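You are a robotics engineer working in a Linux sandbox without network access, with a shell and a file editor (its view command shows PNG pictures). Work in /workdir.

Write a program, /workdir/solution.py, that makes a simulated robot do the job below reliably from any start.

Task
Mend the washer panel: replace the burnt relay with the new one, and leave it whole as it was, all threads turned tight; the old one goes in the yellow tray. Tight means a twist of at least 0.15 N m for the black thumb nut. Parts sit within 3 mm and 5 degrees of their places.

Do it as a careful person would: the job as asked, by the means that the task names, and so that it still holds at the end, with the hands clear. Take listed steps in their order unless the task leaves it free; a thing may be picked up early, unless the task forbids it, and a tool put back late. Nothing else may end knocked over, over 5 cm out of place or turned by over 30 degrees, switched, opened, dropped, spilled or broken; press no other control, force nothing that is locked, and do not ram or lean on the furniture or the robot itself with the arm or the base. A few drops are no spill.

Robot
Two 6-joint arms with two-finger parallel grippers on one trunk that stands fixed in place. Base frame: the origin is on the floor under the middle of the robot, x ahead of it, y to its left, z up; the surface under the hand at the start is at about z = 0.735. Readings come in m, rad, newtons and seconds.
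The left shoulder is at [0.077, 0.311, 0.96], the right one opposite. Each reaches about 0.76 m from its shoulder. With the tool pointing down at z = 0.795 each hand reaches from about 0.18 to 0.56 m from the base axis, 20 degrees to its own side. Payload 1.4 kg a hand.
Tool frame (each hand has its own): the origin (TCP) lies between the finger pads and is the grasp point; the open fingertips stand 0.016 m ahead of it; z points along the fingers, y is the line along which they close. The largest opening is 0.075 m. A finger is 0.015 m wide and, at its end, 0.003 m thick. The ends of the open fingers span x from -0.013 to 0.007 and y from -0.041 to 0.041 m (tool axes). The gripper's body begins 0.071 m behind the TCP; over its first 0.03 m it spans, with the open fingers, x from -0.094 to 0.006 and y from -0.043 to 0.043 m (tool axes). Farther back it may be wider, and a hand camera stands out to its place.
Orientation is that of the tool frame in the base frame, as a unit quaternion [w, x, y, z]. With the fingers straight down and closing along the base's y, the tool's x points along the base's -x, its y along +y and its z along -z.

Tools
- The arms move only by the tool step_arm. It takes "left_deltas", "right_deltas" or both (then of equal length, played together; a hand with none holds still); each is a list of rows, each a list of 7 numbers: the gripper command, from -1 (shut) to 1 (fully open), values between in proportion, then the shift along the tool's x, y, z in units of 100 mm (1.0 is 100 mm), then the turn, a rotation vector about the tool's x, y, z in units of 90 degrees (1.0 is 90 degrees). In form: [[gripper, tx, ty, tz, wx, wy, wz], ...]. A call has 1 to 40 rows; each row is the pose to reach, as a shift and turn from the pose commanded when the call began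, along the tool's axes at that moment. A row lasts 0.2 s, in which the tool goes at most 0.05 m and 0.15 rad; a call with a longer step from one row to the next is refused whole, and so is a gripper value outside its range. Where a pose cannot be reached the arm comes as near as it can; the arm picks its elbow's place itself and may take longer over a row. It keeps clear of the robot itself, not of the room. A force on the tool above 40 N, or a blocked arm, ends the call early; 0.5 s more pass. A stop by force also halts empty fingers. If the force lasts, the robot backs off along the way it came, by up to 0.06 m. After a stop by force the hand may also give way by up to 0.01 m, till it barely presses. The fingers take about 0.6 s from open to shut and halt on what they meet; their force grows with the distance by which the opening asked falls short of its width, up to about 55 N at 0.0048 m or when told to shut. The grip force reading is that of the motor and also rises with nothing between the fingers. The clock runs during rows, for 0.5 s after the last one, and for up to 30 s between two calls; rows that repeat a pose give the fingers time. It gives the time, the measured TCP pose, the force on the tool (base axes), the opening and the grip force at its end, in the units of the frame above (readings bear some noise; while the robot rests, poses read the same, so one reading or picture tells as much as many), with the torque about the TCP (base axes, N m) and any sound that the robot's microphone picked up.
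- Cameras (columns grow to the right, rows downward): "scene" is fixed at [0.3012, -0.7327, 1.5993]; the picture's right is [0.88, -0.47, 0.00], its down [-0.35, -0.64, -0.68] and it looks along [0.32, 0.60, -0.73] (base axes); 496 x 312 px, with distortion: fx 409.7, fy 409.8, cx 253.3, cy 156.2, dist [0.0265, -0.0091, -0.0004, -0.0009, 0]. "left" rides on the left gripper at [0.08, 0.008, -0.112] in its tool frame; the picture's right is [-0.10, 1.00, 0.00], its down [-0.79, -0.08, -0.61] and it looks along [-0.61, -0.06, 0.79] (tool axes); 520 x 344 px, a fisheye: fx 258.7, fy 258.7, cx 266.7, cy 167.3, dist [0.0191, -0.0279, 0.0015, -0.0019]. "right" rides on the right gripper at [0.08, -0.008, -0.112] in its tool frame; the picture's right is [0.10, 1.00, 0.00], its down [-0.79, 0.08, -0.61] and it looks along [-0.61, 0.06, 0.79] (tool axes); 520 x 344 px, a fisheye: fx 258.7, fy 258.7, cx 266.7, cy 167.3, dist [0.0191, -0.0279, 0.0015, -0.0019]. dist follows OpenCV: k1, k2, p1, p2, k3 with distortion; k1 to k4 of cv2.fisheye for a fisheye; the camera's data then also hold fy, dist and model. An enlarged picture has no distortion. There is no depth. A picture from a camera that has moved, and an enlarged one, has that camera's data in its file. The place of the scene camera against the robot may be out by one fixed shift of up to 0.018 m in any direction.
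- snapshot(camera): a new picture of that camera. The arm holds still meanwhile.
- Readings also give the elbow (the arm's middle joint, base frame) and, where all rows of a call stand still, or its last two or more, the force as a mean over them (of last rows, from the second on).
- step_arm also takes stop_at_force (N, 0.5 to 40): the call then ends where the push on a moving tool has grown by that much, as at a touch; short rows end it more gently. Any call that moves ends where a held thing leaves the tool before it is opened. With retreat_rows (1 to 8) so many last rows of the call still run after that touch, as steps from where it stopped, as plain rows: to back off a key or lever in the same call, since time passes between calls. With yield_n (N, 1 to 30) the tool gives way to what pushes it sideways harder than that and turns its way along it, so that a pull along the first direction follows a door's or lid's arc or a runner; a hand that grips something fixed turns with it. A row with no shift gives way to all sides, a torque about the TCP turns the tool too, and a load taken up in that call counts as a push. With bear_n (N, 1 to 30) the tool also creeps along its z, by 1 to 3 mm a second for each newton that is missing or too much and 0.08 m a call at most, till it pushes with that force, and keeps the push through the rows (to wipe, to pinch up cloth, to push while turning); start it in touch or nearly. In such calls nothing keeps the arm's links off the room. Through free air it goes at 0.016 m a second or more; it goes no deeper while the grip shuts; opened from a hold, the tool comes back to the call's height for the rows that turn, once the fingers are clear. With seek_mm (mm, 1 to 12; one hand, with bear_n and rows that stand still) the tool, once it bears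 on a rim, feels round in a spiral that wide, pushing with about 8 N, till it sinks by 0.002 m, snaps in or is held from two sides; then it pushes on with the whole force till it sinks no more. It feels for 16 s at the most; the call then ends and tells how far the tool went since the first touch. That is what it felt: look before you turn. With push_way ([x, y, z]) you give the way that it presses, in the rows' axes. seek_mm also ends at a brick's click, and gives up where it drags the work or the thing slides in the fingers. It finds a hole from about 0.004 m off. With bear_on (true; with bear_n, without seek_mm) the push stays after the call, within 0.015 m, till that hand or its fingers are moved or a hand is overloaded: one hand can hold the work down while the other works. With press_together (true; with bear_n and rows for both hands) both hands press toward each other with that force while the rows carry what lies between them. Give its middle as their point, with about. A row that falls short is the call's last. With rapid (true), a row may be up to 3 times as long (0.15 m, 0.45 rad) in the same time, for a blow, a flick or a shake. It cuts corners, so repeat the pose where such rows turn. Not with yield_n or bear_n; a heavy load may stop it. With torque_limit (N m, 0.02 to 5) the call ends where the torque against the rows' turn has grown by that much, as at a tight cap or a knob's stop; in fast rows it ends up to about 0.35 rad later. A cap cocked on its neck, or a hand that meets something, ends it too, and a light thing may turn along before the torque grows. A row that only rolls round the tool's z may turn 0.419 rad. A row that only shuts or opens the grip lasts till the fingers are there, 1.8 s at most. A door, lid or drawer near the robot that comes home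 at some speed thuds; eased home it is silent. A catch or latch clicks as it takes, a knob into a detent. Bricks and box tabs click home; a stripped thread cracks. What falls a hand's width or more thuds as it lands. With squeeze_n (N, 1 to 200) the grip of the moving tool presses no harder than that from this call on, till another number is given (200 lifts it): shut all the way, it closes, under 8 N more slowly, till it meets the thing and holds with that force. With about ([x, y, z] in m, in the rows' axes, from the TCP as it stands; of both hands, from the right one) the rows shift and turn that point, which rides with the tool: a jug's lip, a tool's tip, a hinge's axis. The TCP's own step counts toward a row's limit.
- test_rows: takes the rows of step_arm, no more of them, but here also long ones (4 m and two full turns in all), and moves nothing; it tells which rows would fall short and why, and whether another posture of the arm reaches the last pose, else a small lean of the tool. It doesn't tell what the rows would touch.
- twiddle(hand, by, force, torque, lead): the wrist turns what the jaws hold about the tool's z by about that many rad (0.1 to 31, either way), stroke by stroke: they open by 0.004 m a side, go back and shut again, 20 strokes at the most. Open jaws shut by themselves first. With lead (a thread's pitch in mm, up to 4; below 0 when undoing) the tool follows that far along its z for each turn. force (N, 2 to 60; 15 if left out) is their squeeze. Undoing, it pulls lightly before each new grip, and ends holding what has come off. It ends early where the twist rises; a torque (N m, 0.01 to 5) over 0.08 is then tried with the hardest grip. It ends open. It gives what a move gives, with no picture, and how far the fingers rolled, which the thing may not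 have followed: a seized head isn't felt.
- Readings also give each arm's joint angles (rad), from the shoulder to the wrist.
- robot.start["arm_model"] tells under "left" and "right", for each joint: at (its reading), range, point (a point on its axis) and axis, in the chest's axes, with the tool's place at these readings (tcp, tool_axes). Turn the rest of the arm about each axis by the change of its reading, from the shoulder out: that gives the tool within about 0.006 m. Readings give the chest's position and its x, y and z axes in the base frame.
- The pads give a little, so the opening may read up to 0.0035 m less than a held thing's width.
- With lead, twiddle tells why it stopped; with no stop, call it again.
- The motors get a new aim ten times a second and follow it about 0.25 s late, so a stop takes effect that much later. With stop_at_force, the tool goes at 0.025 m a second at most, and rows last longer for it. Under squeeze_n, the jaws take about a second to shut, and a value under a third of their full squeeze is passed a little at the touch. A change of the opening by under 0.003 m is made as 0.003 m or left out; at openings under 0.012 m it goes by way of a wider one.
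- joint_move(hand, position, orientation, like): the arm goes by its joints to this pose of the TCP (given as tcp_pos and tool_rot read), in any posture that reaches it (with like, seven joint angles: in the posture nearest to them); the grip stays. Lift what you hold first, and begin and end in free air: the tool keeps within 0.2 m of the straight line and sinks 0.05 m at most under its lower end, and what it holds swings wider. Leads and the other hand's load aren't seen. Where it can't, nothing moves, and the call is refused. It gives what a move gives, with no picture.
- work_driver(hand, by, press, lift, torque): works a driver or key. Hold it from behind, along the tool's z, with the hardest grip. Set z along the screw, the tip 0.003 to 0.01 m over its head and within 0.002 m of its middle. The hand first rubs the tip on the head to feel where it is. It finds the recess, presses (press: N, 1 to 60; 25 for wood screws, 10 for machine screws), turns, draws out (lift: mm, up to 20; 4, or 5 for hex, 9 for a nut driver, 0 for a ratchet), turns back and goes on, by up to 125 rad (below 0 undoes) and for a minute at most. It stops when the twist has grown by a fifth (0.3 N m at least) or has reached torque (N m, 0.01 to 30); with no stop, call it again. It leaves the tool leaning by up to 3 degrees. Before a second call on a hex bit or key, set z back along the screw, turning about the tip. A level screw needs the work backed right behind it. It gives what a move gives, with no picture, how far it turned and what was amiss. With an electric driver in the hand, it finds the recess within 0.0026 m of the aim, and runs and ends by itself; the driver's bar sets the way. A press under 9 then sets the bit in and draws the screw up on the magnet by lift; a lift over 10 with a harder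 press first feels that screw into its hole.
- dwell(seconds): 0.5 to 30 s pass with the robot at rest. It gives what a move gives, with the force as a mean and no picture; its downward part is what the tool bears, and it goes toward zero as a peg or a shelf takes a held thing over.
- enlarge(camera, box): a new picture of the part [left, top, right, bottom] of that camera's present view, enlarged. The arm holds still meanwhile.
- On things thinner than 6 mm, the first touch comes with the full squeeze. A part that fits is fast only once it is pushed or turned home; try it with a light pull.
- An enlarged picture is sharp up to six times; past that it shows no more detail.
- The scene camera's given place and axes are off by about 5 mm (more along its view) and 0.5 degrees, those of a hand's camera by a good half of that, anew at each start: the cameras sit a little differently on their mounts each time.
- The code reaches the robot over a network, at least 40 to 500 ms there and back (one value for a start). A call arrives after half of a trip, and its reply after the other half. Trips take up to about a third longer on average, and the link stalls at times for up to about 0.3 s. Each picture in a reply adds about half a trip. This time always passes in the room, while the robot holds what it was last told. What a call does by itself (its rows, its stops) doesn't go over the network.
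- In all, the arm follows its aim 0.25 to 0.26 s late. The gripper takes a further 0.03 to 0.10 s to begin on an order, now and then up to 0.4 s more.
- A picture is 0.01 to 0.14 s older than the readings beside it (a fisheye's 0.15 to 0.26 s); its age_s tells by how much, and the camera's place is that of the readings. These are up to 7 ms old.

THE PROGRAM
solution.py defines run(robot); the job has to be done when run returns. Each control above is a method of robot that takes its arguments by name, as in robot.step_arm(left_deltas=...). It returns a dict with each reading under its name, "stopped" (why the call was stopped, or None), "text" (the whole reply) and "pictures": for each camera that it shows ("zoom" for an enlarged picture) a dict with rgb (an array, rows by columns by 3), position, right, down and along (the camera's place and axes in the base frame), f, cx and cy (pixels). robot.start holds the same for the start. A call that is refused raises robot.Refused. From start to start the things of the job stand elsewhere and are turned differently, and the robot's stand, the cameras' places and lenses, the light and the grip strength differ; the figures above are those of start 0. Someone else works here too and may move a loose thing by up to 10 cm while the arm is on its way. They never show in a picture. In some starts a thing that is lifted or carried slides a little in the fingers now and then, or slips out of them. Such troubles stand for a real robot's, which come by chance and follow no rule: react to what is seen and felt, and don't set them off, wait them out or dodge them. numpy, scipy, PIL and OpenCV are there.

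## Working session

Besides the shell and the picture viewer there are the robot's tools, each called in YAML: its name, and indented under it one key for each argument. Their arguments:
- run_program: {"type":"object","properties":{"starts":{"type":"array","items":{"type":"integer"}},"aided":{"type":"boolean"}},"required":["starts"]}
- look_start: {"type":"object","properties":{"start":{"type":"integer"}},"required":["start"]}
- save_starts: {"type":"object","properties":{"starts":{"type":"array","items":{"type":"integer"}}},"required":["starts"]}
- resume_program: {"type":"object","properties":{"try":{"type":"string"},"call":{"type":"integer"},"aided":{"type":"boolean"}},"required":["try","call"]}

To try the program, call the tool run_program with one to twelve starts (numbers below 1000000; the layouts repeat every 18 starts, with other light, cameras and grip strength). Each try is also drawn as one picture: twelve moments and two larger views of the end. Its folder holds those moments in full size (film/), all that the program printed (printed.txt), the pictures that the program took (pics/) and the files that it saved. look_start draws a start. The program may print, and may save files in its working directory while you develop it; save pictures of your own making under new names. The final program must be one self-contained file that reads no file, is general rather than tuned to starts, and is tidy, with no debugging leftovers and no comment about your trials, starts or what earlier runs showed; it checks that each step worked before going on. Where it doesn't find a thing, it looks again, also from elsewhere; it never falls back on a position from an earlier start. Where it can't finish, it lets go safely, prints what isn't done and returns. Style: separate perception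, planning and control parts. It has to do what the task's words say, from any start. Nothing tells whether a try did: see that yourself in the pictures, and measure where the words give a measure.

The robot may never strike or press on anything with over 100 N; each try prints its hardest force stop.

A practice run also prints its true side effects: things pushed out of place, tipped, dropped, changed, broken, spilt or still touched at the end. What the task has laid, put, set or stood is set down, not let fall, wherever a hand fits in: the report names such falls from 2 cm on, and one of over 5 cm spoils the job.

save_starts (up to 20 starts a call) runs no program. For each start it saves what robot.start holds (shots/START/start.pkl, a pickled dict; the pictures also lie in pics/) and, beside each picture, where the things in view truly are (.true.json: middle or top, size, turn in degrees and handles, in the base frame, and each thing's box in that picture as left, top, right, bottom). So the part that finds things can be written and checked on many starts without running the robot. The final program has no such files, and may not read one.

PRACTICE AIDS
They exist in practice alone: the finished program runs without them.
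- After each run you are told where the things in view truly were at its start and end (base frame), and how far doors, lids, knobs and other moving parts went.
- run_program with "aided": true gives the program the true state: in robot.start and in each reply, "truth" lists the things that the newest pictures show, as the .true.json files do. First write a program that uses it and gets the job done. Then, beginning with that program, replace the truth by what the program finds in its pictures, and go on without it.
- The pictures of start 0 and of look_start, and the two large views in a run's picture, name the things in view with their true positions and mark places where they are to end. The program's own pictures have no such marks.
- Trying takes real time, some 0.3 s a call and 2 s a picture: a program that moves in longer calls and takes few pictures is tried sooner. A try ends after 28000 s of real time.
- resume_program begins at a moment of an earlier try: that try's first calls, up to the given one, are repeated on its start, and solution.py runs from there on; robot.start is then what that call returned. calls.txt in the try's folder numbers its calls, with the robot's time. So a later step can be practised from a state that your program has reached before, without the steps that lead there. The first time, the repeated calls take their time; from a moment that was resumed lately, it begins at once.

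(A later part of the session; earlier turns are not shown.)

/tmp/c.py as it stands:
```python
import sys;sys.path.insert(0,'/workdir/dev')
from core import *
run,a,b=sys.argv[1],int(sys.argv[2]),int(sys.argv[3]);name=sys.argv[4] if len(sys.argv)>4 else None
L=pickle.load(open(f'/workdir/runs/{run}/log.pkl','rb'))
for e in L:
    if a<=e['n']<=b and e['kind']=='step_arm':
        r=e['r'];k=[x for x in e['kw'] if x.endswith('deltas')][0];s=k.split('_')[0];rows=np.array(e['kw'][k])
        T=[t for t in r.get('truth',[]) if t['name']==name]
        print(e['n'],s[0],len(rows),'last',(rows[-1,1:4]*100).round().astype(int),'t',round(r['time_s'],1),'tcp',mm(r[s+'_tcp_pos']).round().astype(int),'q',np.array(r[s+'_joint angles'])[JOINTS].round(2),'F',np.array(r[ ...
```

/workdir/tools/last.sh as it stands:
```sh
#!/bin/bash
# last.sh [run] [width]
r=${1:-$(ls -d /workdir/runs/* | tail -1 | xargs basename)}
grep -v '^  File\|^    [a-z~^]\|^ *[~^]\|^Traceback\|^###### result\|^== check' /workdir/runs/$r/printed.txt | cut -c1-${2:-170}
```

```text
  [405] look r n=696 s=0.93 [ 0.2 -0.3 -0.2 -0.8  0.9 -1.2] 
     refit right nut n=121 s=0.91 [ -0.1  -0.1   0.3   3.  -10.5   0. ] at [  -0.8 -122.3   52.5]
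 [408] let_go right nut  o 0.0399 [  -0.2 -121.2   51. ] ([-1.0, -122.0, 51.0], 2.0, 0)
  [412] look r n=599 s=0.96 [ 0.7 -0.8  0.1 -2.9  1.   1.7] 
 [429] spin right nut  o 0.0426 [  -0.6 -121.7   51. ] ([-1.0, -122.0, 45.0], -14.0, 0)
 [445] tighten right nut True o 0.0423 [  -0.6 -121.7   51. ] ([-1.0, -122.0, 45.0], -17.0, 0)
  [449] look r n=667 s=0.96 [-0.2  0.4 -0.2 -3.4  3.   3.1] [-0.2  0.8 -3.2  0.4  1.3 -1.6]
     offset right nut [-0.  -0.2  0.8 11.1  1.2  0. ] s=0.58 ([-1.0, -122.0, 45.0], -17.0, 0)
== checkpoint 13 call 449 t=1173.0
###### 13 push the knob on
  [452] look r n=139 s=0.95 [ 0.2  1.3 -0.1 -1.4 -1.   3.3] 
     spot knob True (array([-126.4,  -57.1,    0.5]), 0) true ([-127.0, -58.0, 0.0], 0.0, 0)
 [456] close knob True o 0.0301 [-126.8  -56.7    0.5] ([-127.0, -57.0, 0.0], 0.0, 0)
  [460] look r n=597 s=0.97 [-0.3 -0.5 -0.4 -0.8 -0.6  4.2] [-0.5 -0.3 -0.9  0.1  1.4 -0.4]
     refit knob n=394 s=0.91 [ 0.3  0.3  0.   1.1 -3.9 -0.1] at [ -2.3 -65.2  68. ]
  [464] look r n=617 s=0.97 [-0.3 -0.1  0.1  2.  -0.7 -0.5] 
     refit knob n=374 s=0.88 [ 0.4  0.4 -0.3  3.3 -6.1 -0.3] at [  0.4 -65.5  60.8]
 [466] lower knob True o 0.0301 [ -0.1 -65.6  48.5] ([0.0, -66.0, 49.0], 0.0, 1)
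  [469] look r n=674 s=0.97 [ 0.1  0.2  0.   2.   1.7 -1.2] [-0.2  0.1 -1.7  0.4  1.3 -2.2]
     refit knob n=405 s=0.95 [-0.2 -0.1  0.1  0.6  4.4  0.1] at [ -0.2 -65.5  48.5]
   [474] step_arm: None {'heard': 'snap'}
 [475] push_home knob True o 0.0301 [ -0.3 -65.5  44.6] ([0.0, -66.0, 45.0], 0.0, 1)
 [478] let_go knob  o 0.0461 [ -0.4 -65.9  45. ] ([0.0, -66.0, 45.0], 0.0, 0)
  [481] look r n=710 s=0.98 [-0.2  0.1 -0.3 -1.1  0.2  1.7] [-0.3  0.1 -1.7  0.3  1.3 -1. ]
     offset knob [ 0.   0.5  0.8  5.2 -4.  -0. ] s=0.61 ([0.0, -66.0, 45.0], 0.0, 0)
== checkpoint 14 call 481 t=1220.9
###### 14 draw the hands back
== checkpoint 15 call 482 t=1228.1
DONE with 0 troubles

start 28: the program ran to its end; ended at 1470 s after 576 calls; force stops 0; side effects: none; picture: runs/037_start28/film.png
truly, at the start (base frame, m): white fascia middle [0.53, 0.085, 0.768], turned -90.0 degrees; new relay middle [0.48, 0.356, 0.752], turned 45.0 degrees; black thumb nut middle [0.53, 0.207, 0.787], turned -90.0 degrees; black thumb nut middle [0.53, -0.037, 0.787], turned -90.0 degrees; programme knob middle [0.53, 0.019, 0.789], turned -90.0 degrees; scrap top [0.526, -0.127, 0.748], turned -71.0 degrees; yellow tray middle [0.526, -0.127, 0.755], turned -71.0 degrees; control panel housing middle [0.53, 0.085, 0.768], turned -90.0 degrees; panel kit board middle [0.53, 0.085, 0.743], turned -90.0 degrees
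truly, at the end (base frame, m): white fascia middle [0.53, 0.084, 0.768], turned -90.0 degrees; black thumb nut middle [0.531, 0.205, 0.787], turned -101.0 degrees; black thumb nut middle [0.53, -0.038, 0.787], turned -55.0 degrees; programme knob middle [0.53, 0.018, 0.789], turned -90.0 degrees; burnt relay middle [0.527, -0.125, 0.756], turned -90.0 degrees; scrap top [0.526, -0.128, 0.748], turned -71.0 degrees; yellow towel middle [0.559, -0.387, 0.759], its own corners [[0.577, -0.303, 0.738], [0.633, -0.393, 0.74], [0.591, -0.537, 0.748], [0.582, -0.322, 0.775]], 24% lying open; yellow tray middle [0.526, -0.128, 0.755], turned -71.0 degrees; control panel housing middle [0.53, 0.084, 0.768], turned -90.0 degrees; panel kit board middle [0.53, 0.083, 0.743], turned -90.0 degrees; blue t-shirt middle [0.576, 0.567, 0.781], its own corners (two of the hem, then the upper outer ends) [[0.619, 0.665, 0.737], [0.6, 0.633, 0.736], [0.536, 0.664, 0.766], [0.55, 0.663, 0.739]], the middle of its top edge [0.555, 0.508, 0.814], 12% lying open
2  0.1 -1.1  2.2  0.2] 
     refit right nut n=135 s=1.00 [ -0.5  -0.4   0.9   5.5 -15.2   0. ] at [  -1.4 -120.1   70.6]
  [481] look r n=684 s=0.93 [-0.3  0.7  0.1 -0.7  1.1  1.5] 
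     refit right nut n=130 s=0.98 [-0.1 -0.   0.1  1.6 -3.   0. ] at [   0.6 -119.1   62.6]
     trim False 4 [ 0.3 -1.3 -0.6] -> [-0.   0.4 -0.7] [ 6.  8. -4.]
 [486] lower right nut True o 0.0238 [  -1.8 -122.4   52.5] ([-1.0, -121.0, 51.0], 52.0, 0)
  [489] look r n=715 s=0.97 [ 0.5 -0.1  0.4  0.9  0.2 -0.7] 
     refit right nut n=117 s=0.92 [ -0.3  -0.2   0.4   5.8 -12.   -0.1] at [  -1.7 -122.7   53.3]
 [492] let_go right nut  o 0.0398 [  -0.2 -121.4   51. ] ([0.0, -121.0, 51.0], 52.0, 0)
  [496] look r n=675 s=0.98 [ 1.2 -0.1 -0.3 -2.9 -2.7  1.4] 
     trim False 4 [4.1 2.1 4. ] -> [1.2 0.3 1.5] [ 1. -2. -0.]
 [520] spin right nut  o 0.0418 [  -0.6 -121.5   51. ] ([-1.0, -122.0, 45.0], 39.0, 0)
 [536] tighten right nut True o 0.0422 [  -0.6 -121.5   51. ] ([-1.0, -122.0, 45.0], 35.0, 0)
  [540] look r n=643 s=0.96 [ 0.3  0.4 -0.7 -3.9 -0.5  1.8] 
     offset right nut [-0.  -0.3  1.  21.9  4.7  0.1] s=0.28 ([-1.0, -122.0, 45.0], 35.0, 0)
== checkpoint 13 call 540 t=1408.0
###### 13 push the knob on
  [543] look r n=214 s=0.95 [-0.4 -0.2  0.2 -2.3 -1.1  1.1] 
     spot knob True (array([-126.2,  -62.6,    0.9]), 0) true ([-125.0, -62.0, 0.0], 0.0, 0)
 [546] close knob True o 0.0303 [-126.1  -62.7    0.9] ([-125.0, -62.0, 0.0], 0.0, 0)
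  [550] look r n=666 s=0.97 [ 0.1  0.1 -0.5  0.2 -2.5  2.8] 
     refit knob n=378 s=0.91 [ 0.4  0.3  0.1  2.3 -3.1 -0. ] at [ -2.7 -64.1  64.4]
  [554] look r n=642 s=0.95 [-0.3  0.1 -0.3 -1.1 -0.1  0.1] 
     refit knob n=391 s=0.93 [ 0.2  0.2 -0.1  1.7 -1.7 -0. ] at [  2.  -63.9  64.1]
     trim True 3 [-1.1 -1.3 -2.1] -> [ 0.4 -0.2 -1.2] [ 2.  2. -1.]
 [559] lower knob True o 0.0303 [ -0.2 -65.5  47.4] ([0.0, -66.0, 47.0], 0.0, 1)
  [562] look r n=682 s=0.91 [ 0.1 -0.2 -0.6 -0.3  2.5  0.7] 
     refit knob n=394 s=0.95 [ 0.4  0.4 -0.3  1.8 -2.7 -0.3] at [  0.2 -65.3  46.6]
   [568] step_arm: None {'heard': 'snap'}
 [569] push_home knob True o 0.0303 [  0.1 -65.2  44.1] ([0.0, -65.0, 45.0], 0.0, 0)
 [572] let_go knob  o 0.0462 [ -0.2 -65.9  45. ] ([0.0, -65.0, 45.0], 0.0, 0)
  [575] look r n=856 s=0.98 [-0.  -0.4 -0.2  1.2 -0.6 -0.6] 
     offset knob [-0.2 -0.   0.9  2.2 -4.   0. ] s=0.32 ([0.0, -65.0, 45.0], 0.0, 0)
== checkpoint 14 call 575 t=1461.9
###### 14 draw the hands back
== checkpoint 15 call 576 t=1470.1
DONE with 0 troubles

start 29: the program ran to its end; ended at 522 s after 170 calls; force stops 0; side effects: none; picture: runs/037_start29/film.png
truly, at the start (base frame, m): white fascia middle [0.53, -0.015, 0.768], turned -90.0 degrees; new relay middle [0.432, 0.278, 0.743], turned -107.0 degrees; black thumb nut middle [0.53, 0.107, 0.787], turned -90.0 degrees; black thumb nut middle [0.53, -0.137, 0.787], turned -90.0 degrees; programme knob middle [0.53, -0.081, 0.789], turned -90.0 degrees; scrap top [0.546, -0.233, 0.748], turned -74.0 degrees; blue t-shirt middle [0.576, 0.467, 0.781], its own corners (two of the hem, then the upper outer ends) [[0.619, 0.565, 0.737], [0.6, 0.533, 0.736], [0.536, 0.564, 0.766], [0.55, 0.563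, 0.739]], the middle of its top edge [0.555, 0.408, 0.814], 12% lying open; yellow towel middle [0.559, -0.487, 0.759], its own corners [[0.577, -0.403, 0.738], [0.633, -0.493, 0.74], [0.591, -0.637, 0.748], [0.582, -0.422, 0.775]], 24% lying open; yellow tray middle [0.546, -0.233, 0.755], turned -74.0 degrees
truly, at the end (base frame, m): white fascia middle [0.511, -0.017, 0.775], turned -90.0 degrees; new relay middle [0.432, 0.278, 0.743], turned -107.0 degrees; black thumb nut middle [0.403, 0.138, 0.742], turned -92.0 degrees; black thumb nut middle [0.4, -0.168, 0.742], turned -90.0 degrees; programme knob middle [0.402, -0.078, 0.744], turned -90.0 degrees; scrap top [0.546, -0.233, 0.748], turned -74.0 degrees; control panel housing middle [0.53, -0.016, 0.768], turned -90.0 degrees; panel kit board middle [0.53, -0.015, 0.743], turned -90.0 degrees; yellow tray middle [0.546, -0.233, 0.755], turned -74.0 degrees; blue t-shirt middle [0.576, 0.467, 0.781], its own corners (two of the hem, then the upper outer ends) [[0.619, 0.565, 0.737], [0.6, 0.533, 0.736], [0.536, 0.564, 0.766], [0.55, 0.563, 0.739]], the middle of its top edge [0.555, 0.408, 0.814], 12% lying open; control panel leaflet middle [0.791, -0.339, 0.868], turned -83.0 degrees; yellow towel middle [0.559, -0.487, 0.759], its own corners [[0.577, -0.403, 0.738], [0.633, -0.493, 0.74], [0.591, -0.637, 0.748], [0.582, -0.422, 0.775]], 24% lying open
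6] spin right nut  o 0.0418 [   0.1 -121.9   45. ] ([0.0, -123.0, 51.0], 0.0, 0)
  [90] look r n=522 s=0.95 [ 0.7 -1.3 -1.3 -1.2  3.4 -1.7] 
     offset right nut [ -0.    0.1   7.7 -18.5   1.6   0. ] s=0.82 ([0.0, -123.0, 51.0], 0.0, 0)
  [94] look r n=736 s=0.92 [-0.6  0.6 -0.2 -1.4  2.5  1.5] 
 [96] close right nut True o 0.0235 [  -0.4 -122.2   51. ] ([0.0, -123.0, 51.0], 1.0, 0)
 [97] lift_out right nut True o 0.0235 [  -2.3 -122.5   63. ] ([-2.0, -123.0, 63.0], 1.0, 1)
 [102] let_go right nut  o 0.0394 [-129.5 -152.5    0. ] ([-130.0, -153.0, 0.0], 0.0, 0)
== checkpoint 3 call 102 t=301.0
###### 3 undo the left nut
  [107] look l n=669 s=0.91 [ 0.1  0.7 -0.6  2.3  1.1 -4.1] 
     trim False 4 [ 2.6 -1.3  2.5] -> [-0.6 -0.1 -1.4] [ 1. -0. -1.]
 [129] spin left nut  o 0.0415 [  0.  121.4  45. ] ([0.0, 121.0, 51.0], -1.0, 0)
  [133] look l n=572 s=0.86 [-0.4 -1.1 -1.2 -0.6  2.7 -4.8] [-0.4 -1.2  1.1 -0.9 -1.3  3.6]
     offset left nut [  0.1   0.4   6.5 -18.3 -13.7   0.1] s=0.84 ([0.0, 121.0, 51.0], -1.0, 0)
  [137] look l n=809 s=0.88 [ 0.5  0.3 -0.4 -3.8  1.4 -0.3] [-0.4 -1.1 -0.1 -1.1 -1.1  1. ]
     trim True 2 [-0.4  0.7 -1.9] -> [-0.7  0.9 -1.5] [3. 1. 0.]
 [141] close left nut True o 0.0235 [ -0.4 121.1  51. ] ([0.0, 121.0, 51.0], -1.0, 0)
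 [142] lift_out left nut True o 0.0235 [ -2.3 121.7  62.5] ([-2.0, 122.0, 63.0], -1.0, 1)
 [147] let_go left nut  o 0.0394 [-128.4  151.8    0. ] ([-127.0, 153.0, 0.0], -2.0, 0)
== checkpoint 4 call 147 t=473.6
###### 4 lift the fascia off
  [151] look r n=228 s=0.95 [ 0.5 -0.1 -0.2  0.9  2.2  1.2] 
     trim False 4 [2.6 2.2 4.8] -> [-0.   1.1  1.4] [1. 0. 2.]
 [157] close fascia True o 0.0578 [-0.8 -0.2 21. ] ([-1.0, -2.0, 21.0], 0.0, 0)
 [158] lift_out fascia False o 0.0578 [-2.7 -1.1 37.8] ([-3.0, -3.0, 38.0], 0.0, 1)
 [161] let_go fascia  o 0.0738 [-0.1 -0.2 21. ] ([-19.0, -2.0, 28.0], 0.0, 25)
!!! [161] Trouble: the fascia does not come out in ['remove']
== checkpoint t1 call 161 t=509.8
!!! [164] Trouble: the right hand cannot reach [-0.006 -0.039  0.111] in ['empty_hands', 'recover', 'rise', 'glide', 'line', 'joints_for']
== checkpoint t2 call 164 t=513.8
!!! [167] Trouble: the right hand cannot reach [-0.006 -0.039  0.111] in ['empty_hands', 'recover', 'rise', 'glide', 'line', 'joints_for']
== checkpoint t3 call 167 t=517.8
!!! [170] Trouble: the right hand cannot reach [-0.006 -0.039  0.111] in ['empty_hands', 'recover', 'rise', 'glide', 'line', 'joints_for']
== checkpoint t4 call 170 t=521.8
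FAILED

start 31: the program ran to its end; ended at 1232 s after 521 calls; force stops 0; side effects: none; picture: runs/037_start31/film.png
truly, at the start (base frame, m): white fascia middle [0.53, -0.015, 0.768], turned -90.0 degrees; new relay middle [0.481, 0.233, 0.752], turned -97.0 degrees; black thumb nut middle [0.53, 0.107, 0.787], turned -90.0 degrees; black thumb nut middle [0.53, -0.137, 0.787], turned -90.0 degrees; programme knob middle [0.53, -0.081, 0.789], turned -90.0 degrees; scrap top [0.528, -0.221, 0.748], turned 10.0 degrees; control panel housing middle [0.53, -0.015, 0.768], turned -90.0 degrees; panel kit board middle [0.53, -0.015, 0.743], turned -90.0 degrees; yellow tray middle [0.528, -0.221, 0.755], turned 10.0 degrees; blue t-shirt middle [0.576, 0.467, 0.781], its own corners (two of the hem, then the upper outer ends) [[0.619, 0.565, 0.737], [0.6, 0.533, 0.736], [0.536, 0.564, 0.766], [0.55, 0.563, 0.739]], the middle of its top edge [0.555, 0.408, 0.814], 12% lying open
truly, at the end (base frame, m): white fascia middle [0.532, -0.015, 0.768], turned -90.0 degrees; black thumb nut middle [0.531, 0.107, 0.787], turned -98.0 degrees; black thumb nut middle [0.53, -0.137, 0.787], turned -109.0 degrees; programme knob middle [0.531, -0.081, 0.789], turned -90.0 degrees; burnt relay middle [0.531, -0.22, 0.756], turned -89.0 degrees; scrap top [0.529, -0.221, 0.748], turned 10.0 degrees; yellow tray middle [0.529, -0.221, 0.755], turned 10.0 degrees; blue t-shirt middle [0.576, 0.467, 0.781], its own corners (two of the hem, then the upper outer ends) [[0.619, 0.565, 0.737], [0.6, 0.533, 0.736], [0.536, 0.564, 0.766], [0.55, 0.563, 0.739]], the middle of its top edge [0.555, 0.408, 0.814], 12% lying open; yellow towel middle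 [0.559, -0.487, 0.759], its own corners [[0.577, -0.403, 0.738], [0.633, -0.493, 0.74], [0.591, -0.637, 0.748], [0.582, -0.422, 0.775]], 24% lying open; control panel housing middle [0.531, -0.015, 0.768], turned -90.0 degrees; panel kit board middle [0.531, -0.015, 0.743], turned -90.0 degrees
 -0.2  0.4  0.2  1.6] 
     refit right nut n=132 s=0.98 [ -0.3  -0.1   1.1   1.2 -10.4  -0.1] at [  -0.9 -119.4   71. ]
  [432] look r n=531 s=0.92 [-0.1  0.   0.2  0.1  0.9  0.4] 
     refit right nut n=119 s=0.94 [-0.1 -0.   0.1  1.1 -2.  -0.1] at [   1.9 -120.4   64.9]
     trim False 4 [-0.9 -0.7 -2.9] -> [-2.1 -1.   0.7] [-4. 10. -0.]
     trim True 1 [-2.3 -1.   0. ] -> [-0.2 -0.3  0.2] [-2.  2. -0.]
 [439] lower right nut True o 0.0234 [  -0.1 -121.6   52.9] ([0.0, -122.0, 51.0], -4.0, 0)
  [442] look r n=605 s=0.93 [-0.4 -0.3 -0.3 -1.3  3.   0. ] 
     refit right nut n=100 s=0.85 [-0.3 -0.1  0.3  1.6 -9.5  0. ] at [  -0.9 -121.9   52.9]
 [445] let_go right nut  o 0.0396 [  -0.  -121.7   51. ] ([0.0, -122.0, 51.0], -4.0, 0)
  [449] look r n=657 s=0.97 [ 0.7 -0.3  0.3 -1.7 -1.8  2.5] 
     trim True 1 [-1.1 -0.5 -1.3] -> [-0.8 -0.4 -1.4] [ 1.  5. -1.]
 [467] spin right nut  o 0.0417 [  -0.1 -121.5   51. ] ([-1.0, -122.0, 45.0], -17.0, 0)
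 [483] tighten right nut True o 0.0423 [  -0.1 -121.5   51. ] ([-1.0, -122.0, 45.0], -19.0, 0)
  [487] look r n=647 s=0.96 [ 0.1  0.1 -0.1 -4.1  0.4  2. ] 
     offset right nut [-0.  -0.3  0.9 17.4 -2.8  0. ] s=0.48 ([-1.0, -122.0, 45.0], -19.0, 0)
== checkpoint 13 call 487 t=1180.1
###### 13 push the knob on
  [490] look r n=121 s=0.98 [ 0.4  1.3  0.3 -1.3 -1.8  3.7] 
     spot knob True (array([-128.2,  -65. ,    0.5]), 0) true ([-129.0, -65.0, 0.0], 0.0, 0)
 [493] close knob True o 0.0309 [-128.5  -64.4    0.5] ([-129.0, -64.0, 0.0], 0.0, 0)
  [497] look r n=604 s=0.97 [-0.4 -0.2  0.  -1.4 -0.7  0.5] 
     refit knob n=430 s=0.92 [ 0.4  0.1  0.1 -4.  -3.2  0.2] at [ -0.3 -63.2  69.3]
  [501] look r n=562 s=0.99 [ 0.1  0.4 -0.1  1.9  0.8  0.5] 
     refit knob n=424 s=0.92 [ 0.3  0.2 -0.3  2.2 -2.1 -0.2] at [  0.6 -66.   59.3]
 [504] lower knob True o 0.0309 [  0.1 -65.3  46.6] ([0.0, -66.0, 47.0], 0.0, 0)
  [507] look r n=596 s=0.98 [-0.1 -0.1  0.4  0.8  0.9 -1.2] 
     refit knob n=402 s=0.94 [ 0.1  0.  -0.1  0.3 -1.2  0. ] at [  0.3 -65.2  47. ]
   [513] step_arm: None {'heard': 'snap'}
 [514] push_home knob True o 0.0309 [ -0.5 -65.5  45.1] ([0.0, -66.0, 45.0], 0.0, 0)
 [517] let_go knob  o 0.0468 [ -0.1 -66.   45. ] ([0.0, -66.0, 45.0], 0.0, 0)
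  [520] look r n=731 s=0.99 [-0.3  0.1 -0.5 -0.9  0.5  1. ] 
     offset knob [-0.3  0.5  1.3  1.4 -2.1  0. ] s=0.65 ([0.0, -66.0, 45.0], 0.0, 0)
== checkpoint 14 call 520 t=1225.1
###### 14 draw the hands back
== checkpoint 15 call 521 t=1231.7
DONE with 0 troubles

start 32: the program ran to its end; ended at 707 s after 301 calls; force stops 0; side effects: none; picture: runs/037_start32/film.png
truly, at the start (base frame, m): white fascia middle [0.48, 0.035, 0.768], turned -90.0 degrees; new relay middle [0.503, 0.323, 0.752], turned -29.0 degrees; black thumb nut middle [0.48, 0.157, 0.787], turned -90.0 degrees; black thumb nut middle [0.48, -0.087, 0.787], turned -90.0 degrees; programme knob middle [0.48, -0.031, 0.789], turned -90.0 degrees; scrap top [0.455, -0.177, 0.748], turned 126.0 degrees; control panel housing middle [0.48, 0.035, 0.768], turned -90.0 degrees; panel kit board middle [0.48, 0.035, 0.743], turned -90.0 degrees; yellow towel middle [0.509, -0.437, 0.759], its own corners [[0.527, -0.353, 0.738], [0.583, -0.443, 0.74], [0.541, -0.587, 0.748], [0.532, -0.372, 0.775]], 24% lying open; yellow tray middle [0.455, -0.177, 0.755], turned 126.0 degrees; insulating tape middle [0.6, -0.69, 0.969], turned 0.0 degrees; blue t-shirt middle [0.526, 0.517, 0.781], its own corners (two of the hem, then the upper outer ends) [[0.569, 0.615, 0.737], [0.55, 0.583, 0.736], [0.486, 0.614, 0.766], [0.5, 0.613, 0.739]], the middle of its top edge [0.505, 0.458, 0.814], 12% lying open
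truly, at the end (base frame, m): white fascia middle [0.48, 0.035, 0.782], turned -91.0 degrees; new relay middle [0.504, 0.323, 0.752], turned -29.0 degrees; black thumb nut middle [0.353, 0.186, 0.742], turned -84.0 degrees; black thumb nut middle [0.353, -0.119, 0.742], turned -85.0 degrees; programme knob middle [0.354, -0.03, 0.744], turned -90.0 degrees; scrap top [0.455, -0.177, 0.748], turned 126.0 degrees; control panel housing middle [0.482, 0.034, 0.768], turned -90.0 degrees; panel kit board middle [0.481, 0.035, 0.743], turned -90.0 degrees; yellow tray middle [0.455, -0.177, 0.755], turned 126.0 degrees; yellow towel middle [0.509, -0.437, 0.759], its own corners [[0.527, -0.353, 0.738], [0.583, -0.443, 0.74], [0.541, -0.587, 0.748], [0.532, -0.372, 0.775]], 24% lying open; control panel leaflet middle [0.777, -0.296, 0.868], turned -82.0 degrees
[-0.4 -0.2 -1.  -1.   0.9  2.5] 
     trim True 1 [-2.   1.2 -3.7] -> [ 0.8 -0.3  0.9] [0. 1. 3.]
 [228] close fascia False o 0.0749 [ 0.2  0.1 21. ] ([-2.0, 0.0, 35.0], -2.0, 30)
  [230] look l n=124 s=0.63 [-0.1  0.2 -0.7 -1.9  0.4  4.6] 
     offset fascia [ 0.  -0.1  0.   4.3 -1.4 -6.4] s=0.68 ([-2.0, 0.0, 35.0], -2.0, 30)
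  [233] look l n=125 s=0.60 [-0.2  0.1 -1.1 -0.9  0.4  3.4] 
 [237] close fascia False o 0.0749 [ 0.1 -0.1 21. ] ([-2.0, 0.0, 35.0], -2.0, 30)
  [239] look l n=116 s=0.60 [-0.3  0.  -0.9 -2.   0.6  4.6] 
     offset fascia [ 0.1 -0.   0.1  3.5  0.3 -6.4] s=0.65 ([-2.0, 0.0, 35.0], -2.0, 30)
  [242] look l n=121 s=0.59 [-0.2 -0.1 -0.8 -1.3  0.3  2.9] 
     trim False 4 [-1.3  0.5 -3.6] -> [-2.   1.5 -1.4] [4. 7. 6.]
 [250] close fascia False o 0.0749 [ 0.1  0.1 21. ] ([-2.0, 0.0, 35.0], -2.0, 30)
  [252] look l n=122 s=0.61 [-0.5 -0.2 -1.  -2.   0.9  5.5] 
     offset fascia [ 0.1  0.   0.1  3.1  2.9 -6.8] s=0.65 ([-2.0, 0.0, 35.0], -2.0, 30)
!!! [252] Trouble: the fascia could not be taken in ['remove', 'take']
== checkpoint t3 call 252 t=624.0
  [259] look l n=121 s=0.59 [-0.8  0.3 -2.2 -0.5  1.8  4.8] 
     trim True 2 [ 1.5 -0.8  1.1] -> [ 0.7 -0.9  1.4] [-4. -8. -1.]
 [265] close fascia False o 0.0749 [ 0.4 -0.1 21. ] ([-2.0, 0.0, 35.0], -2.0, 30)
  [267] look l n=112 s=0.58 [-0.1 -0.2 -0.5 -1.7  0.4  5. ] 
     offset fascia [-0.   0.  -0.   3.  -1.1 -6.1] s=0.62 ([-2.0, 0.0, 35.0], -2.0, 30)
  [270] look l n=119 s=0.59 [-0.2  0.1 -0.6 -1.   0.4  3.5] 
     trim True 2 [-1.2  0.2 -1.2] -> [-0.3  0.3 -0.3] [ 1. -1.  3.]
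 [276] close fascia False o 0.0749 [ 0.  -0.1 21. ] ([-2.0, 1.0, 35.0], -2.0, 29)
  [278] look l n=117 s=0.59 [ 0.1 -0.2 -0.7 -2.1  0.2  4.3] 
     offset fascia [-0.   0.   0.1  3.2 -6.7 -6.1] s=0.65 ([-2.0, 1.0, 35.0], -2.0, 29)
  [281] look l n=116 s=0.57 [-0.1  0.1 -0.8 -0.8  0.2  3.1] 
 [285] close fascia False o 0.0749 [ 0.1 -0.1 21. ] ([-2.0, 1.0, 35.0], -1.0, 30)
  [287] look l n=123 s=0.63 [-0.4  0.1 -0.2 -1.   0.8  1.8] 
     offset fascia [ 0.  -0.  -0.1  2.9  1.5 -3.8] s=0.70 ([-2.0, 1.0, 35.0], -1.0, 30)
  [290] look l n=116 s=0.57 [-0.1  0.1 -0.8 -0.7  0.   2.6] 
 [294] close fascia False o 0.0749 [-0.  -0.1 21. ] ([-1.0, 0.0, 35.0], -1.0, 30)
  [297] look l n=122 s=0.62 [-0.6 -0.2 -0.5 -1.2  0.7  2.1] 
     offset fascia [ 0.1  0.   0.1  2.   3.7 -3.8] s=0.70 ([-1.0, 0.0, 35.0], -1.0, 30)
!!! [297] Trouble: the fascia could not be taken in ['remove', 'take']
== checkpoint t4 call 297 t=699.2
FAILED
```

```bash
cd /workdir; grep -h '^!!!' runs/037_start{18,24,32}/printed.txt | cut -c1-150; echo; bash tools/last.sh 037_start32 130 | sed -n '/###### 4/,$p' | head -14; echo; grep -h 'lift_out' runs/037*/printed.txt | grep 'fascia\|hood' | cut -c1-110; echo; python3 /tmp/c.py 037_start19 57 70 | cut -c1-170;  python3 /tmp/c.py 037_start19 118 128 "black thumb nut" | cut -c1-220
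```

```text
!!! [152] Trouble: the fascia does not come out in ['remove']
!!! [185] Trouble: the right hand cannot reach [-0.002 -0.019  0.104] in ['remove', 'set_down', 'travel', 'line', 'joints_for']
!!! [385] Trouble: the fascia could not be approached in ['fit', 'bring', 'take', 'reach_for']
!!! [412] Trouble: the fascia could not be approached in ['fit', 'bring', 'take', 'reach_for']
!!! [436] Trouble: the fascia could not be approached in ['fit', 'bring', 'take', 'reach_for']
!!! [464] Trouble: the fascia could not be approached in ['fit', 'bring', 'take', 'reach_for']
!!! [160] Trouble: the hood does not come out in ['remove']
!!! [148] Trouble: the fascia does not come out in ['remove']
!!! [203] Trouble: the fascia could not be taken in ['remove', 'take']
!!! [252] Trouble: the fascia could not be taken in ['remove', 'take']
!!! [297] Trouble: the fascia could not be taken in ['remove', 'take']

###### 4 lift the fascia off
  [140] look l n=201 s=0.99 [ 0.4  1.5  0.2  0.8 -0.9 -2.9] 
     trim True 2 [-1.7  0.5 -1. ] -> [ 1.1 -0.2 -0.5] [-3. -9. -1.]
 [144] close fascia True o 0.0578 [-0.5 -0.6 21. ] ([-1.0, -1.0, 21.0], 0.0, 0)
 [145] lift_out fascia False o 0.0578 [-3.6  0.9 38.5] ([-4.0, 1.0, 38.0], 0.0, 1)
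 [148] let_go fascia  o 0.0736 [ 0. -0. 21.] ([-4.0, 0.0, 35.0], -1.0, 29)
!!! [148] Trouble: the fascia does not come out in ['remove']
  [155] look l n=125 s=0.60 [ 2.6 -0.4 -8.4 -7.1  0.7 14.8] 
     trim False 4 [-1.9  0.2 -5.2] -> [-3.4  0.8  0.4] [ 8. 13. -1.]
 [163] close fascia False o 0.0749 [-0.4  0.4 21. ] ([-2.0, 0.0, 35.0], -2.0, 30)
  [165] look l n=125 s=0.64 [-0.9 -0.3 -2.4 -4.4  1.4  9.6] 
     offset fascia [  0.2   0.    0.1   5.8   9.7 -10.2] s=0.68 ([-2.0, 0.0, 35.0], -2.0, 30)
  [169] look l n=124 s=0.61 [-0.2  0.2 -1.7 -0.9  0.8  5.7] 
     trim True 2 [-3.4  0.8 -5.7] -> [-0.9 -0.1 -0.8] [1. 1. 1.]

 [149] lift_out fascia False o 0.0577 [-3.1 -1.6 37.9] ([-3.0, -2.0, 39.0], 0.0, 1)
 [185] lift_out fascia True o 0.0609 [-1.6  1.  45.2] ([0.0, 0.0, 60.0], -1.0, 31)
 [216] lift_out hood True o 0.0325 [ 0.1 81.5 31.3] ([0.0, 82.0, 32.0], 0.0, 0)
 [146] lift_out fascia True o 0.0578 [-4.  -1.7 39.1] ([-3.0, -3.0, 38.0], 0.0, 1)
 [159] lift_out hood True o 0.0328 [-1.8 82.9 28.9] ([-1.0, 82.0, 28.0], 0.0, 1)
 [151] lift_out fascia True o 0.0577 [-2.6 -1.5 41.4] ([-3.0, -2.0, 41.0], 0.0, 1)
 [166] lift_out hood True o 0.0326 [-3.4 82.6 27.6] ([-3.0, 82.0, 28.0], 0.0, 1)
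 [155] lift_out fascia True o 0.0576 [-1.8 -0.1 41.4] ([-2.0, 0.0, 41.0], 0.0, 1)
 [167] lift_out hood True o 0.0326 [-0.6 82.2 32.6] ([0.0, 82.0, 32.0], 0.0, 1)
 [160] lift_out fascia False o 0.0578 [ 1.1  1.2 35.2] ([-1.0, 1.0, 34.0], 0.0, 0)
 [143] lift_out fascia True o 0.0576 [-3.3 -1.6 41.3] ([-3.0, -3.0, 41.0], 0.0, 1)
 [157] lift_out hood False o 0.0326 [-4.1 83.9 26.8] ([-3.0, 83.0, 28.0], 0.0, 1)
 [171] lift_out hood True o 0.0328 [-3.2 83.2 28.5] ([-3.0, 82.0, 30.0], 0.0, 1)
 [138] lift_out fascia True o 0.0578 [-2.9  1.  39. ] ([-3.0, 1.0, 38.0], 0.0, 1)
 [150] lift_out hood True o 0.0328 [-2.6 83.2 31.6] ([-3.0, 83.0, 32.0], 0.0, 1)
 [146] lift_out fascia True o 0.0578 [-3.2  0.3 39.6] ([-3.0, 1.0, 38.0], 0.0, 1)
 [158] lift_out hood True o 0.0326 [-1.9 81.9 31.8] ([-2.0, 82.0, 32.0], 0.0, 0)
 [158] lift_out fascia False o 0.0578 [-2.7 -1.1 37.8] ([-3.0, -3.0, 38.0], 0.0, 1)
 [145] lift_out fascia True o 0.0576 [-2.8 -1.3 43.9] ([-2.0, -2.0, 44.0], 0.0, 1)
 [158] lift_out hood True o 0.0327 [-2.9 83.1 29.8] ([-3.0, 83.0, 28.0], 0.0, 1)
 [145] lift_out fascia False o 0.0578 [-3.6  0.9 38.5] ([-4.0, 1.0, 38.0], 0.0, 1)

57 r 27 last [ -92 -119   13] t 115.8 tcp [528  -9 842] q [0.56 1.19 0.51 1.25 1.83 1.34] F [-8 -4 -1] o 0.042  
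62 r 15 last [ 8  8 30] t 123.5 tcp [535  -5 822] q [0.64 1.18 0.65 1.12 2.12 1.4 ] F [5 6 6] o 0.042  
63 r 5 last [-1  2 -5] t 125.0 tcp [534  -5 822] q [0.64 1.18 0.65 1.11 2.12 1.4 ] F [1 1 4] o 0.042  
64 r 5 last [0 0 0] t 126.6 tcp [535  -6 822] q [0.64 1.17 0.66 1.11 2.12 1.41] F [9 9 5] o 0.042  
65 r 5 last [0 0 0] t 128.2 tcp [533  -7 822] q [0.64 1.15 0.7  1.09 2.12 1.41] F [-13 -10   0] o 0.042  
66 r 5 last [-1  0 -1] t 129.7 tcp [534  -6 822] q [0.64 1.16 0.68 1.1  2.12 1.41] F [-3 -1  3] o 0.042  
67 r 23 last [ 9 -2  6] t 136.5 tcp [565   9 839] q [0.63 1.16 0.64 0.98 2.12 1.39] F [-5 -7  3] o 0.0416  
68 r 23 last [ 10 -19   5] t 142.9 tcp [554  -4 832] q [0.63 1.16 0.67 1.02 2.14 1.39] F [-4 -7  4] o 0.042  
69 r 23 last [  9 -10   3] t 149.2 tcp [548  -6 825] q [0.63 1.17 0.66 1.06 2.13 1.41] F [-5 -7  5] o 0.0423  
70 r 23 last [ 7 -6  2] t 156.0 tcp [544  -6 825] q [0.64 1.17 0.66 1.07 2.13 1.41] F [-4 -7  6] o 0.0423  
118 r 1 last [0 0 0] t 320.9 tcp [527 -24 811] q [0.54 1.09 0.83 0.88 1.58 0.03] F [2 2 0] o 0.0241   ([532, 205, 787], 0) ([533, -39, 792], 0)
119 r 10 last [ -1  -1 -13] t 323.5 tcp [523 -28 826] q [0.54 1.08 0.79 0.96 1.59 0.03] F [-3 -1 -2] o 0.0241   ([533, 201, 789], 4) ([528, -42, 807], 4)
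120 r 22 last [145  34  16] t 328.5 tcp [412 -53 812] q [0.62 0.57 1.79 0.39 1.63 0.12] F [-2 -2 22] o 0.0234   ([476, 169, 788], 2) ([424, -69, 801], 2)
121 r 19 last [20  1 25] t 332.9 tcp [411 -52 806] q [0.62 0.58 1.8  0.37 1.63 0.12] F [-6 -5 32] o 0.0234   ([476, 169, 788], 2) ([425, -69, 801], 2)
122 r 10 last [-32  27 -20] t 335.4 tcp [413 -42 812] q [0.65 0.62 1.7  0.47 1.68 0.16] F [-2 -8 21] o 0.0238   ([477, 176, 788], 2) ([426, -62, 800], 2)
123 r 19 last [17  2 25] t 339.8 tcp [412 -42 805] q [0.66 0.64 1.7  0.46 1.69 0.16] F [ -5 -12  31] o 0.0241   ([477, 176, 788], 2) ([427, -62, 800], 2)
124 r 11 last [ 11 -57 -34] t 342.6 tcp [420 -54 810] q [0.58 0.54 1.87 0.25 1.54 0.08] F [-1  2 15] o 0.0238   ([480, 175, 790], 6) ([431, -64, 798], 6)
125 r 21 last [24 -5 23] t 347.4 tcp [421 -55 804] q [0.57 0.56 1.88 0.22 1.51 0.08] F [-5 -1 27] o 0.0238   ([481, 174, 791], 8) ([433, -65, 796], 8)
126 r 12 last [  0  49 -31] t 350.4 tcp [408 -43 814] q [0.65 0.49 1.95 0.17 1.66 0.16] F [ 4 -4 17] o 0.0238   ([477, 176, 790], 1) ([424, -62, 801], 1)
127 r 25 last [24  1 22] t 355.9 tcp [404 -44 806] q [0.66 0.51 1.96 0.15 1.66 0.16] F [ 1 -8 29] o 0.0238   ([477, 176, 790], 1) ([424, -62, 801], 1)
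128 l 2 last [-1  0  0] t 356.9 tcp [293 334 921] q [-0.16 -0.06  2.1   0.98  1.51 -0.18] F [0 1 0] o 0.0   ([477, 176, 790], 1) ([424, -62, 801], 1)
```

```bash
cd /workdir; bash tools/last.sh 037_start24 150 | grep -B22 -A12 '^!!!'; bash tools/last.sh 037_start18 130 | sed -n '/###### 10/,$p' | head -12; bash tools/last.sh 037_start28 150 | sed -n '/###### 2/,/###### 3/p'
```

```text
###### 3 undo the left nut
  [98] look l n=496 s=0.77 [ 0.3 -0.6 -1.8  4.8 -3.5 -4.2] 
     trim True 2 [ 0.3 -1.4  2. ] -> [ 0.2 -0.8  1.1] [-3. -2.  3.]
 [118] spin left nut  o 0.0423 [  0.1 121.5  45. ] ([0.0, 121.0, 51.0], -5.0, 0)
  [122] look l n=487 s=0.72 [-0.4 -1.1 -3.6 -5.7  3.4 -6.6] 
     offset left nut [ 0.5 -0.3  5.  -8.5  1.9  0. ] s=0.90 ([0.0, 121.0, 51.0], -5.0, 0)
  [126] look l n=802 s=0.85 [-0.   0.9  1.3 -3.8  2.   1.1] [-0.4 -0.9  1.  -0.6 -1.1  4.8]
 [128] close left nut True o 0.0238 [ -0.8 120.6  51. ] ([-1.0, 121.0, 51.0], -7.0, 0)
 [129] lift_out left nut True o 0.0238 [ -3.6 122.4  61. ] ([-3.0, 122.0, 62.0], -7.0, 1)
 [134] let_go left nut  o 0.0398 [-128.8  152.1    0. ] ([-128.0, 155.0, 0.0], -7.0, 0)
###### 4 lift the fascia off
  [138] look r n=229 s=0.96 [ 0.4  0.9 -0.  -2.1  0.9  1.5] 
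     trim True 2 [-0.2  2.1  1. ] -> [-0.6 -0.2  0.6] [-9. -6.  1.]
 [142] close fascia True o 0.0576 [-0.1 -0.3 21. ] ([0.0, -2.0, 21.0], 0.0, 0)
 [143] lift_out fascia True o 0.0576 [-3.3 -1.6 41.3] ([-3.0, -3.0, 41.0], 0.0, 1)
 [148] let_go fascia  o 0.0738 [-206.8   -3.4    0. ] ([-206.0, -6.0, 0.0], 0.0, 0)
###### 5 lift the hood off
  [153] look l n=1061 s=0.94 [ 0.6  0.2  0.2 -2.1 -1.7  0.8] 
     trim True 1 [-0.2  1.  -1.7] -> [0.4 0.1 0.4] [ 2. -0.  4.]
 [156] close hood True o 0.0328 [-0.3 81.3 17. ] ([0.0, 81.0, 16.0], 0.0, 0)
 [157] lift_out hood False o 0.0326 [-4.1 83.9 26.8] ([-3.0, 83.0, 28.0], 0.0, 1)
 [160] let_go hood  o 0.0486 [-0.3 81.5 17. ] ([-1.0, 82.0, 16.0], 0.0, 0)
!!! [160] Trouble: the hood does not come out in ['remove']
  [168] look l n=1007 s=0.94 [ 0.3 -0.1  0.6 -1.7 -3.1  0.2] 
 [170] close hood True o 0.0328 [-0.3 81.2 17. ] ([-1.0, 81.0, 16.0], 0.0, 0)
 [171] lift_out hood True o 0.0328 [-3.2 83.2 28.5] ([-3.0, 82.0, 30.0], 0.0, 1)
 [176] let_go hood  o 0.0488 [-126.3   85.1    0. ] ([-126.0, 88.0, -0.0], 0.0, 0)
###### 6 pull the burnt relay out
  [180] look l n=1175 s=0.93 [ 0.3  0.3  0.2 -0.7 -0.3  1.9] 
     trim True 3 [-0.6  1.2 -1.9] -> [0.5 0.6 1.4] [-3.  0.  1.]
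  [188] look r n=531 s=0.94 [-0.4  0.  -1.1 -5.4 -5.   1.4] 
     trim True 1 [-0.2  0.1 -6.8] -> [-0.3  0.4 -0.7] [3. 1. 2.]
 [192] press   o 0.0 F [-11.   -2.3  31.8]
 [193] close burnt relay True o 0.0201 [-0.6 80.8 19. ] ([0.0, 81.0, 20.0], 0.0, 0)
   [196] step_arm: None {'heard': 'pop'}
###### 10 put the fascia back
  [364] look r n=47 s=0.96 LOST 
     spot fascia True (array([-206.2,   14.6,    0.6]), 0) true ([-206.0, -5.0, 0.0], 0.0, 0)
  [367] look r n=67 s=0.97 LOST 
     spot fascia True (array([-207. ,   28.8,    0.2]), 0) true ([-206.0, -5.0, 0.0], 0.0, 0)
  [370] look r n=67 s=1.00 LOST 
     spot fascia False  true ([-206.0, -5.0, 0.0], 0.0, 0)
  [373] look r n=150 s=0.95 [ 0.  -0.6  1.4 -0.3 -7.4 -2.7] 
     spot fascia True (array([-205. ,   -2.9,   -0.1]), 0) true ([-206.0, -5.0, 0.0], 0.0, 0)
  [376] look r n=66 s=0.96 LOST 
     spot fascia True (array([-208.4,   13.3,    0.3]), 0) true ([-206.0, -5.0, 0.0], 0.0, 0)
  [379] look r n=63 s=0.98 LOST 
###### 2 undo the right nut
  [58] look r n=731 s=0.96 [ 0.5  1.2 -0.7  2.9  1.1  2.8] 
     trim True 2 [ 0.5 -1.4 -2.9] -> [-0.2 -0.4 -1.1] [-2.  2. -2.]
 [82] spin right nut  o 0.0418 [   0.5 -122.    45. ] ([0.0, -122.0, 51.0], 51.0, 0)
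  [87] look r n=635 s=0.95 [ 2.4  0.6 -0.2  1.3  1.7 -2.5] 
     offset right nut [ -0.1   0.4   7.4  -3.9 -22.   -0. ] s=0.90 ([0.0, -122.0, 51.0], 51.0, 0)
  [91] look r n=994 s=0.97 [ 0.1  1.3 -0.2 -1.3  1.7  1.8] 
 [93] close right nut True o 0.0238 [   0.2 -122.3   51. ] ([0.0, -122.0, 51.0], 53.0, 0)
 [94] lift_out right nut True o 0.0238 [  -0.4 -122.7   63.3] ([-1.0, -123.0, 62.0], 53.0, 1)
 [99] let_go right nut  o 0.0398 [-128.3 -151.4    0. ] ([-128.0, -151.0, 0.0], 52.0, 0)
###### 3 undo the left nut
```

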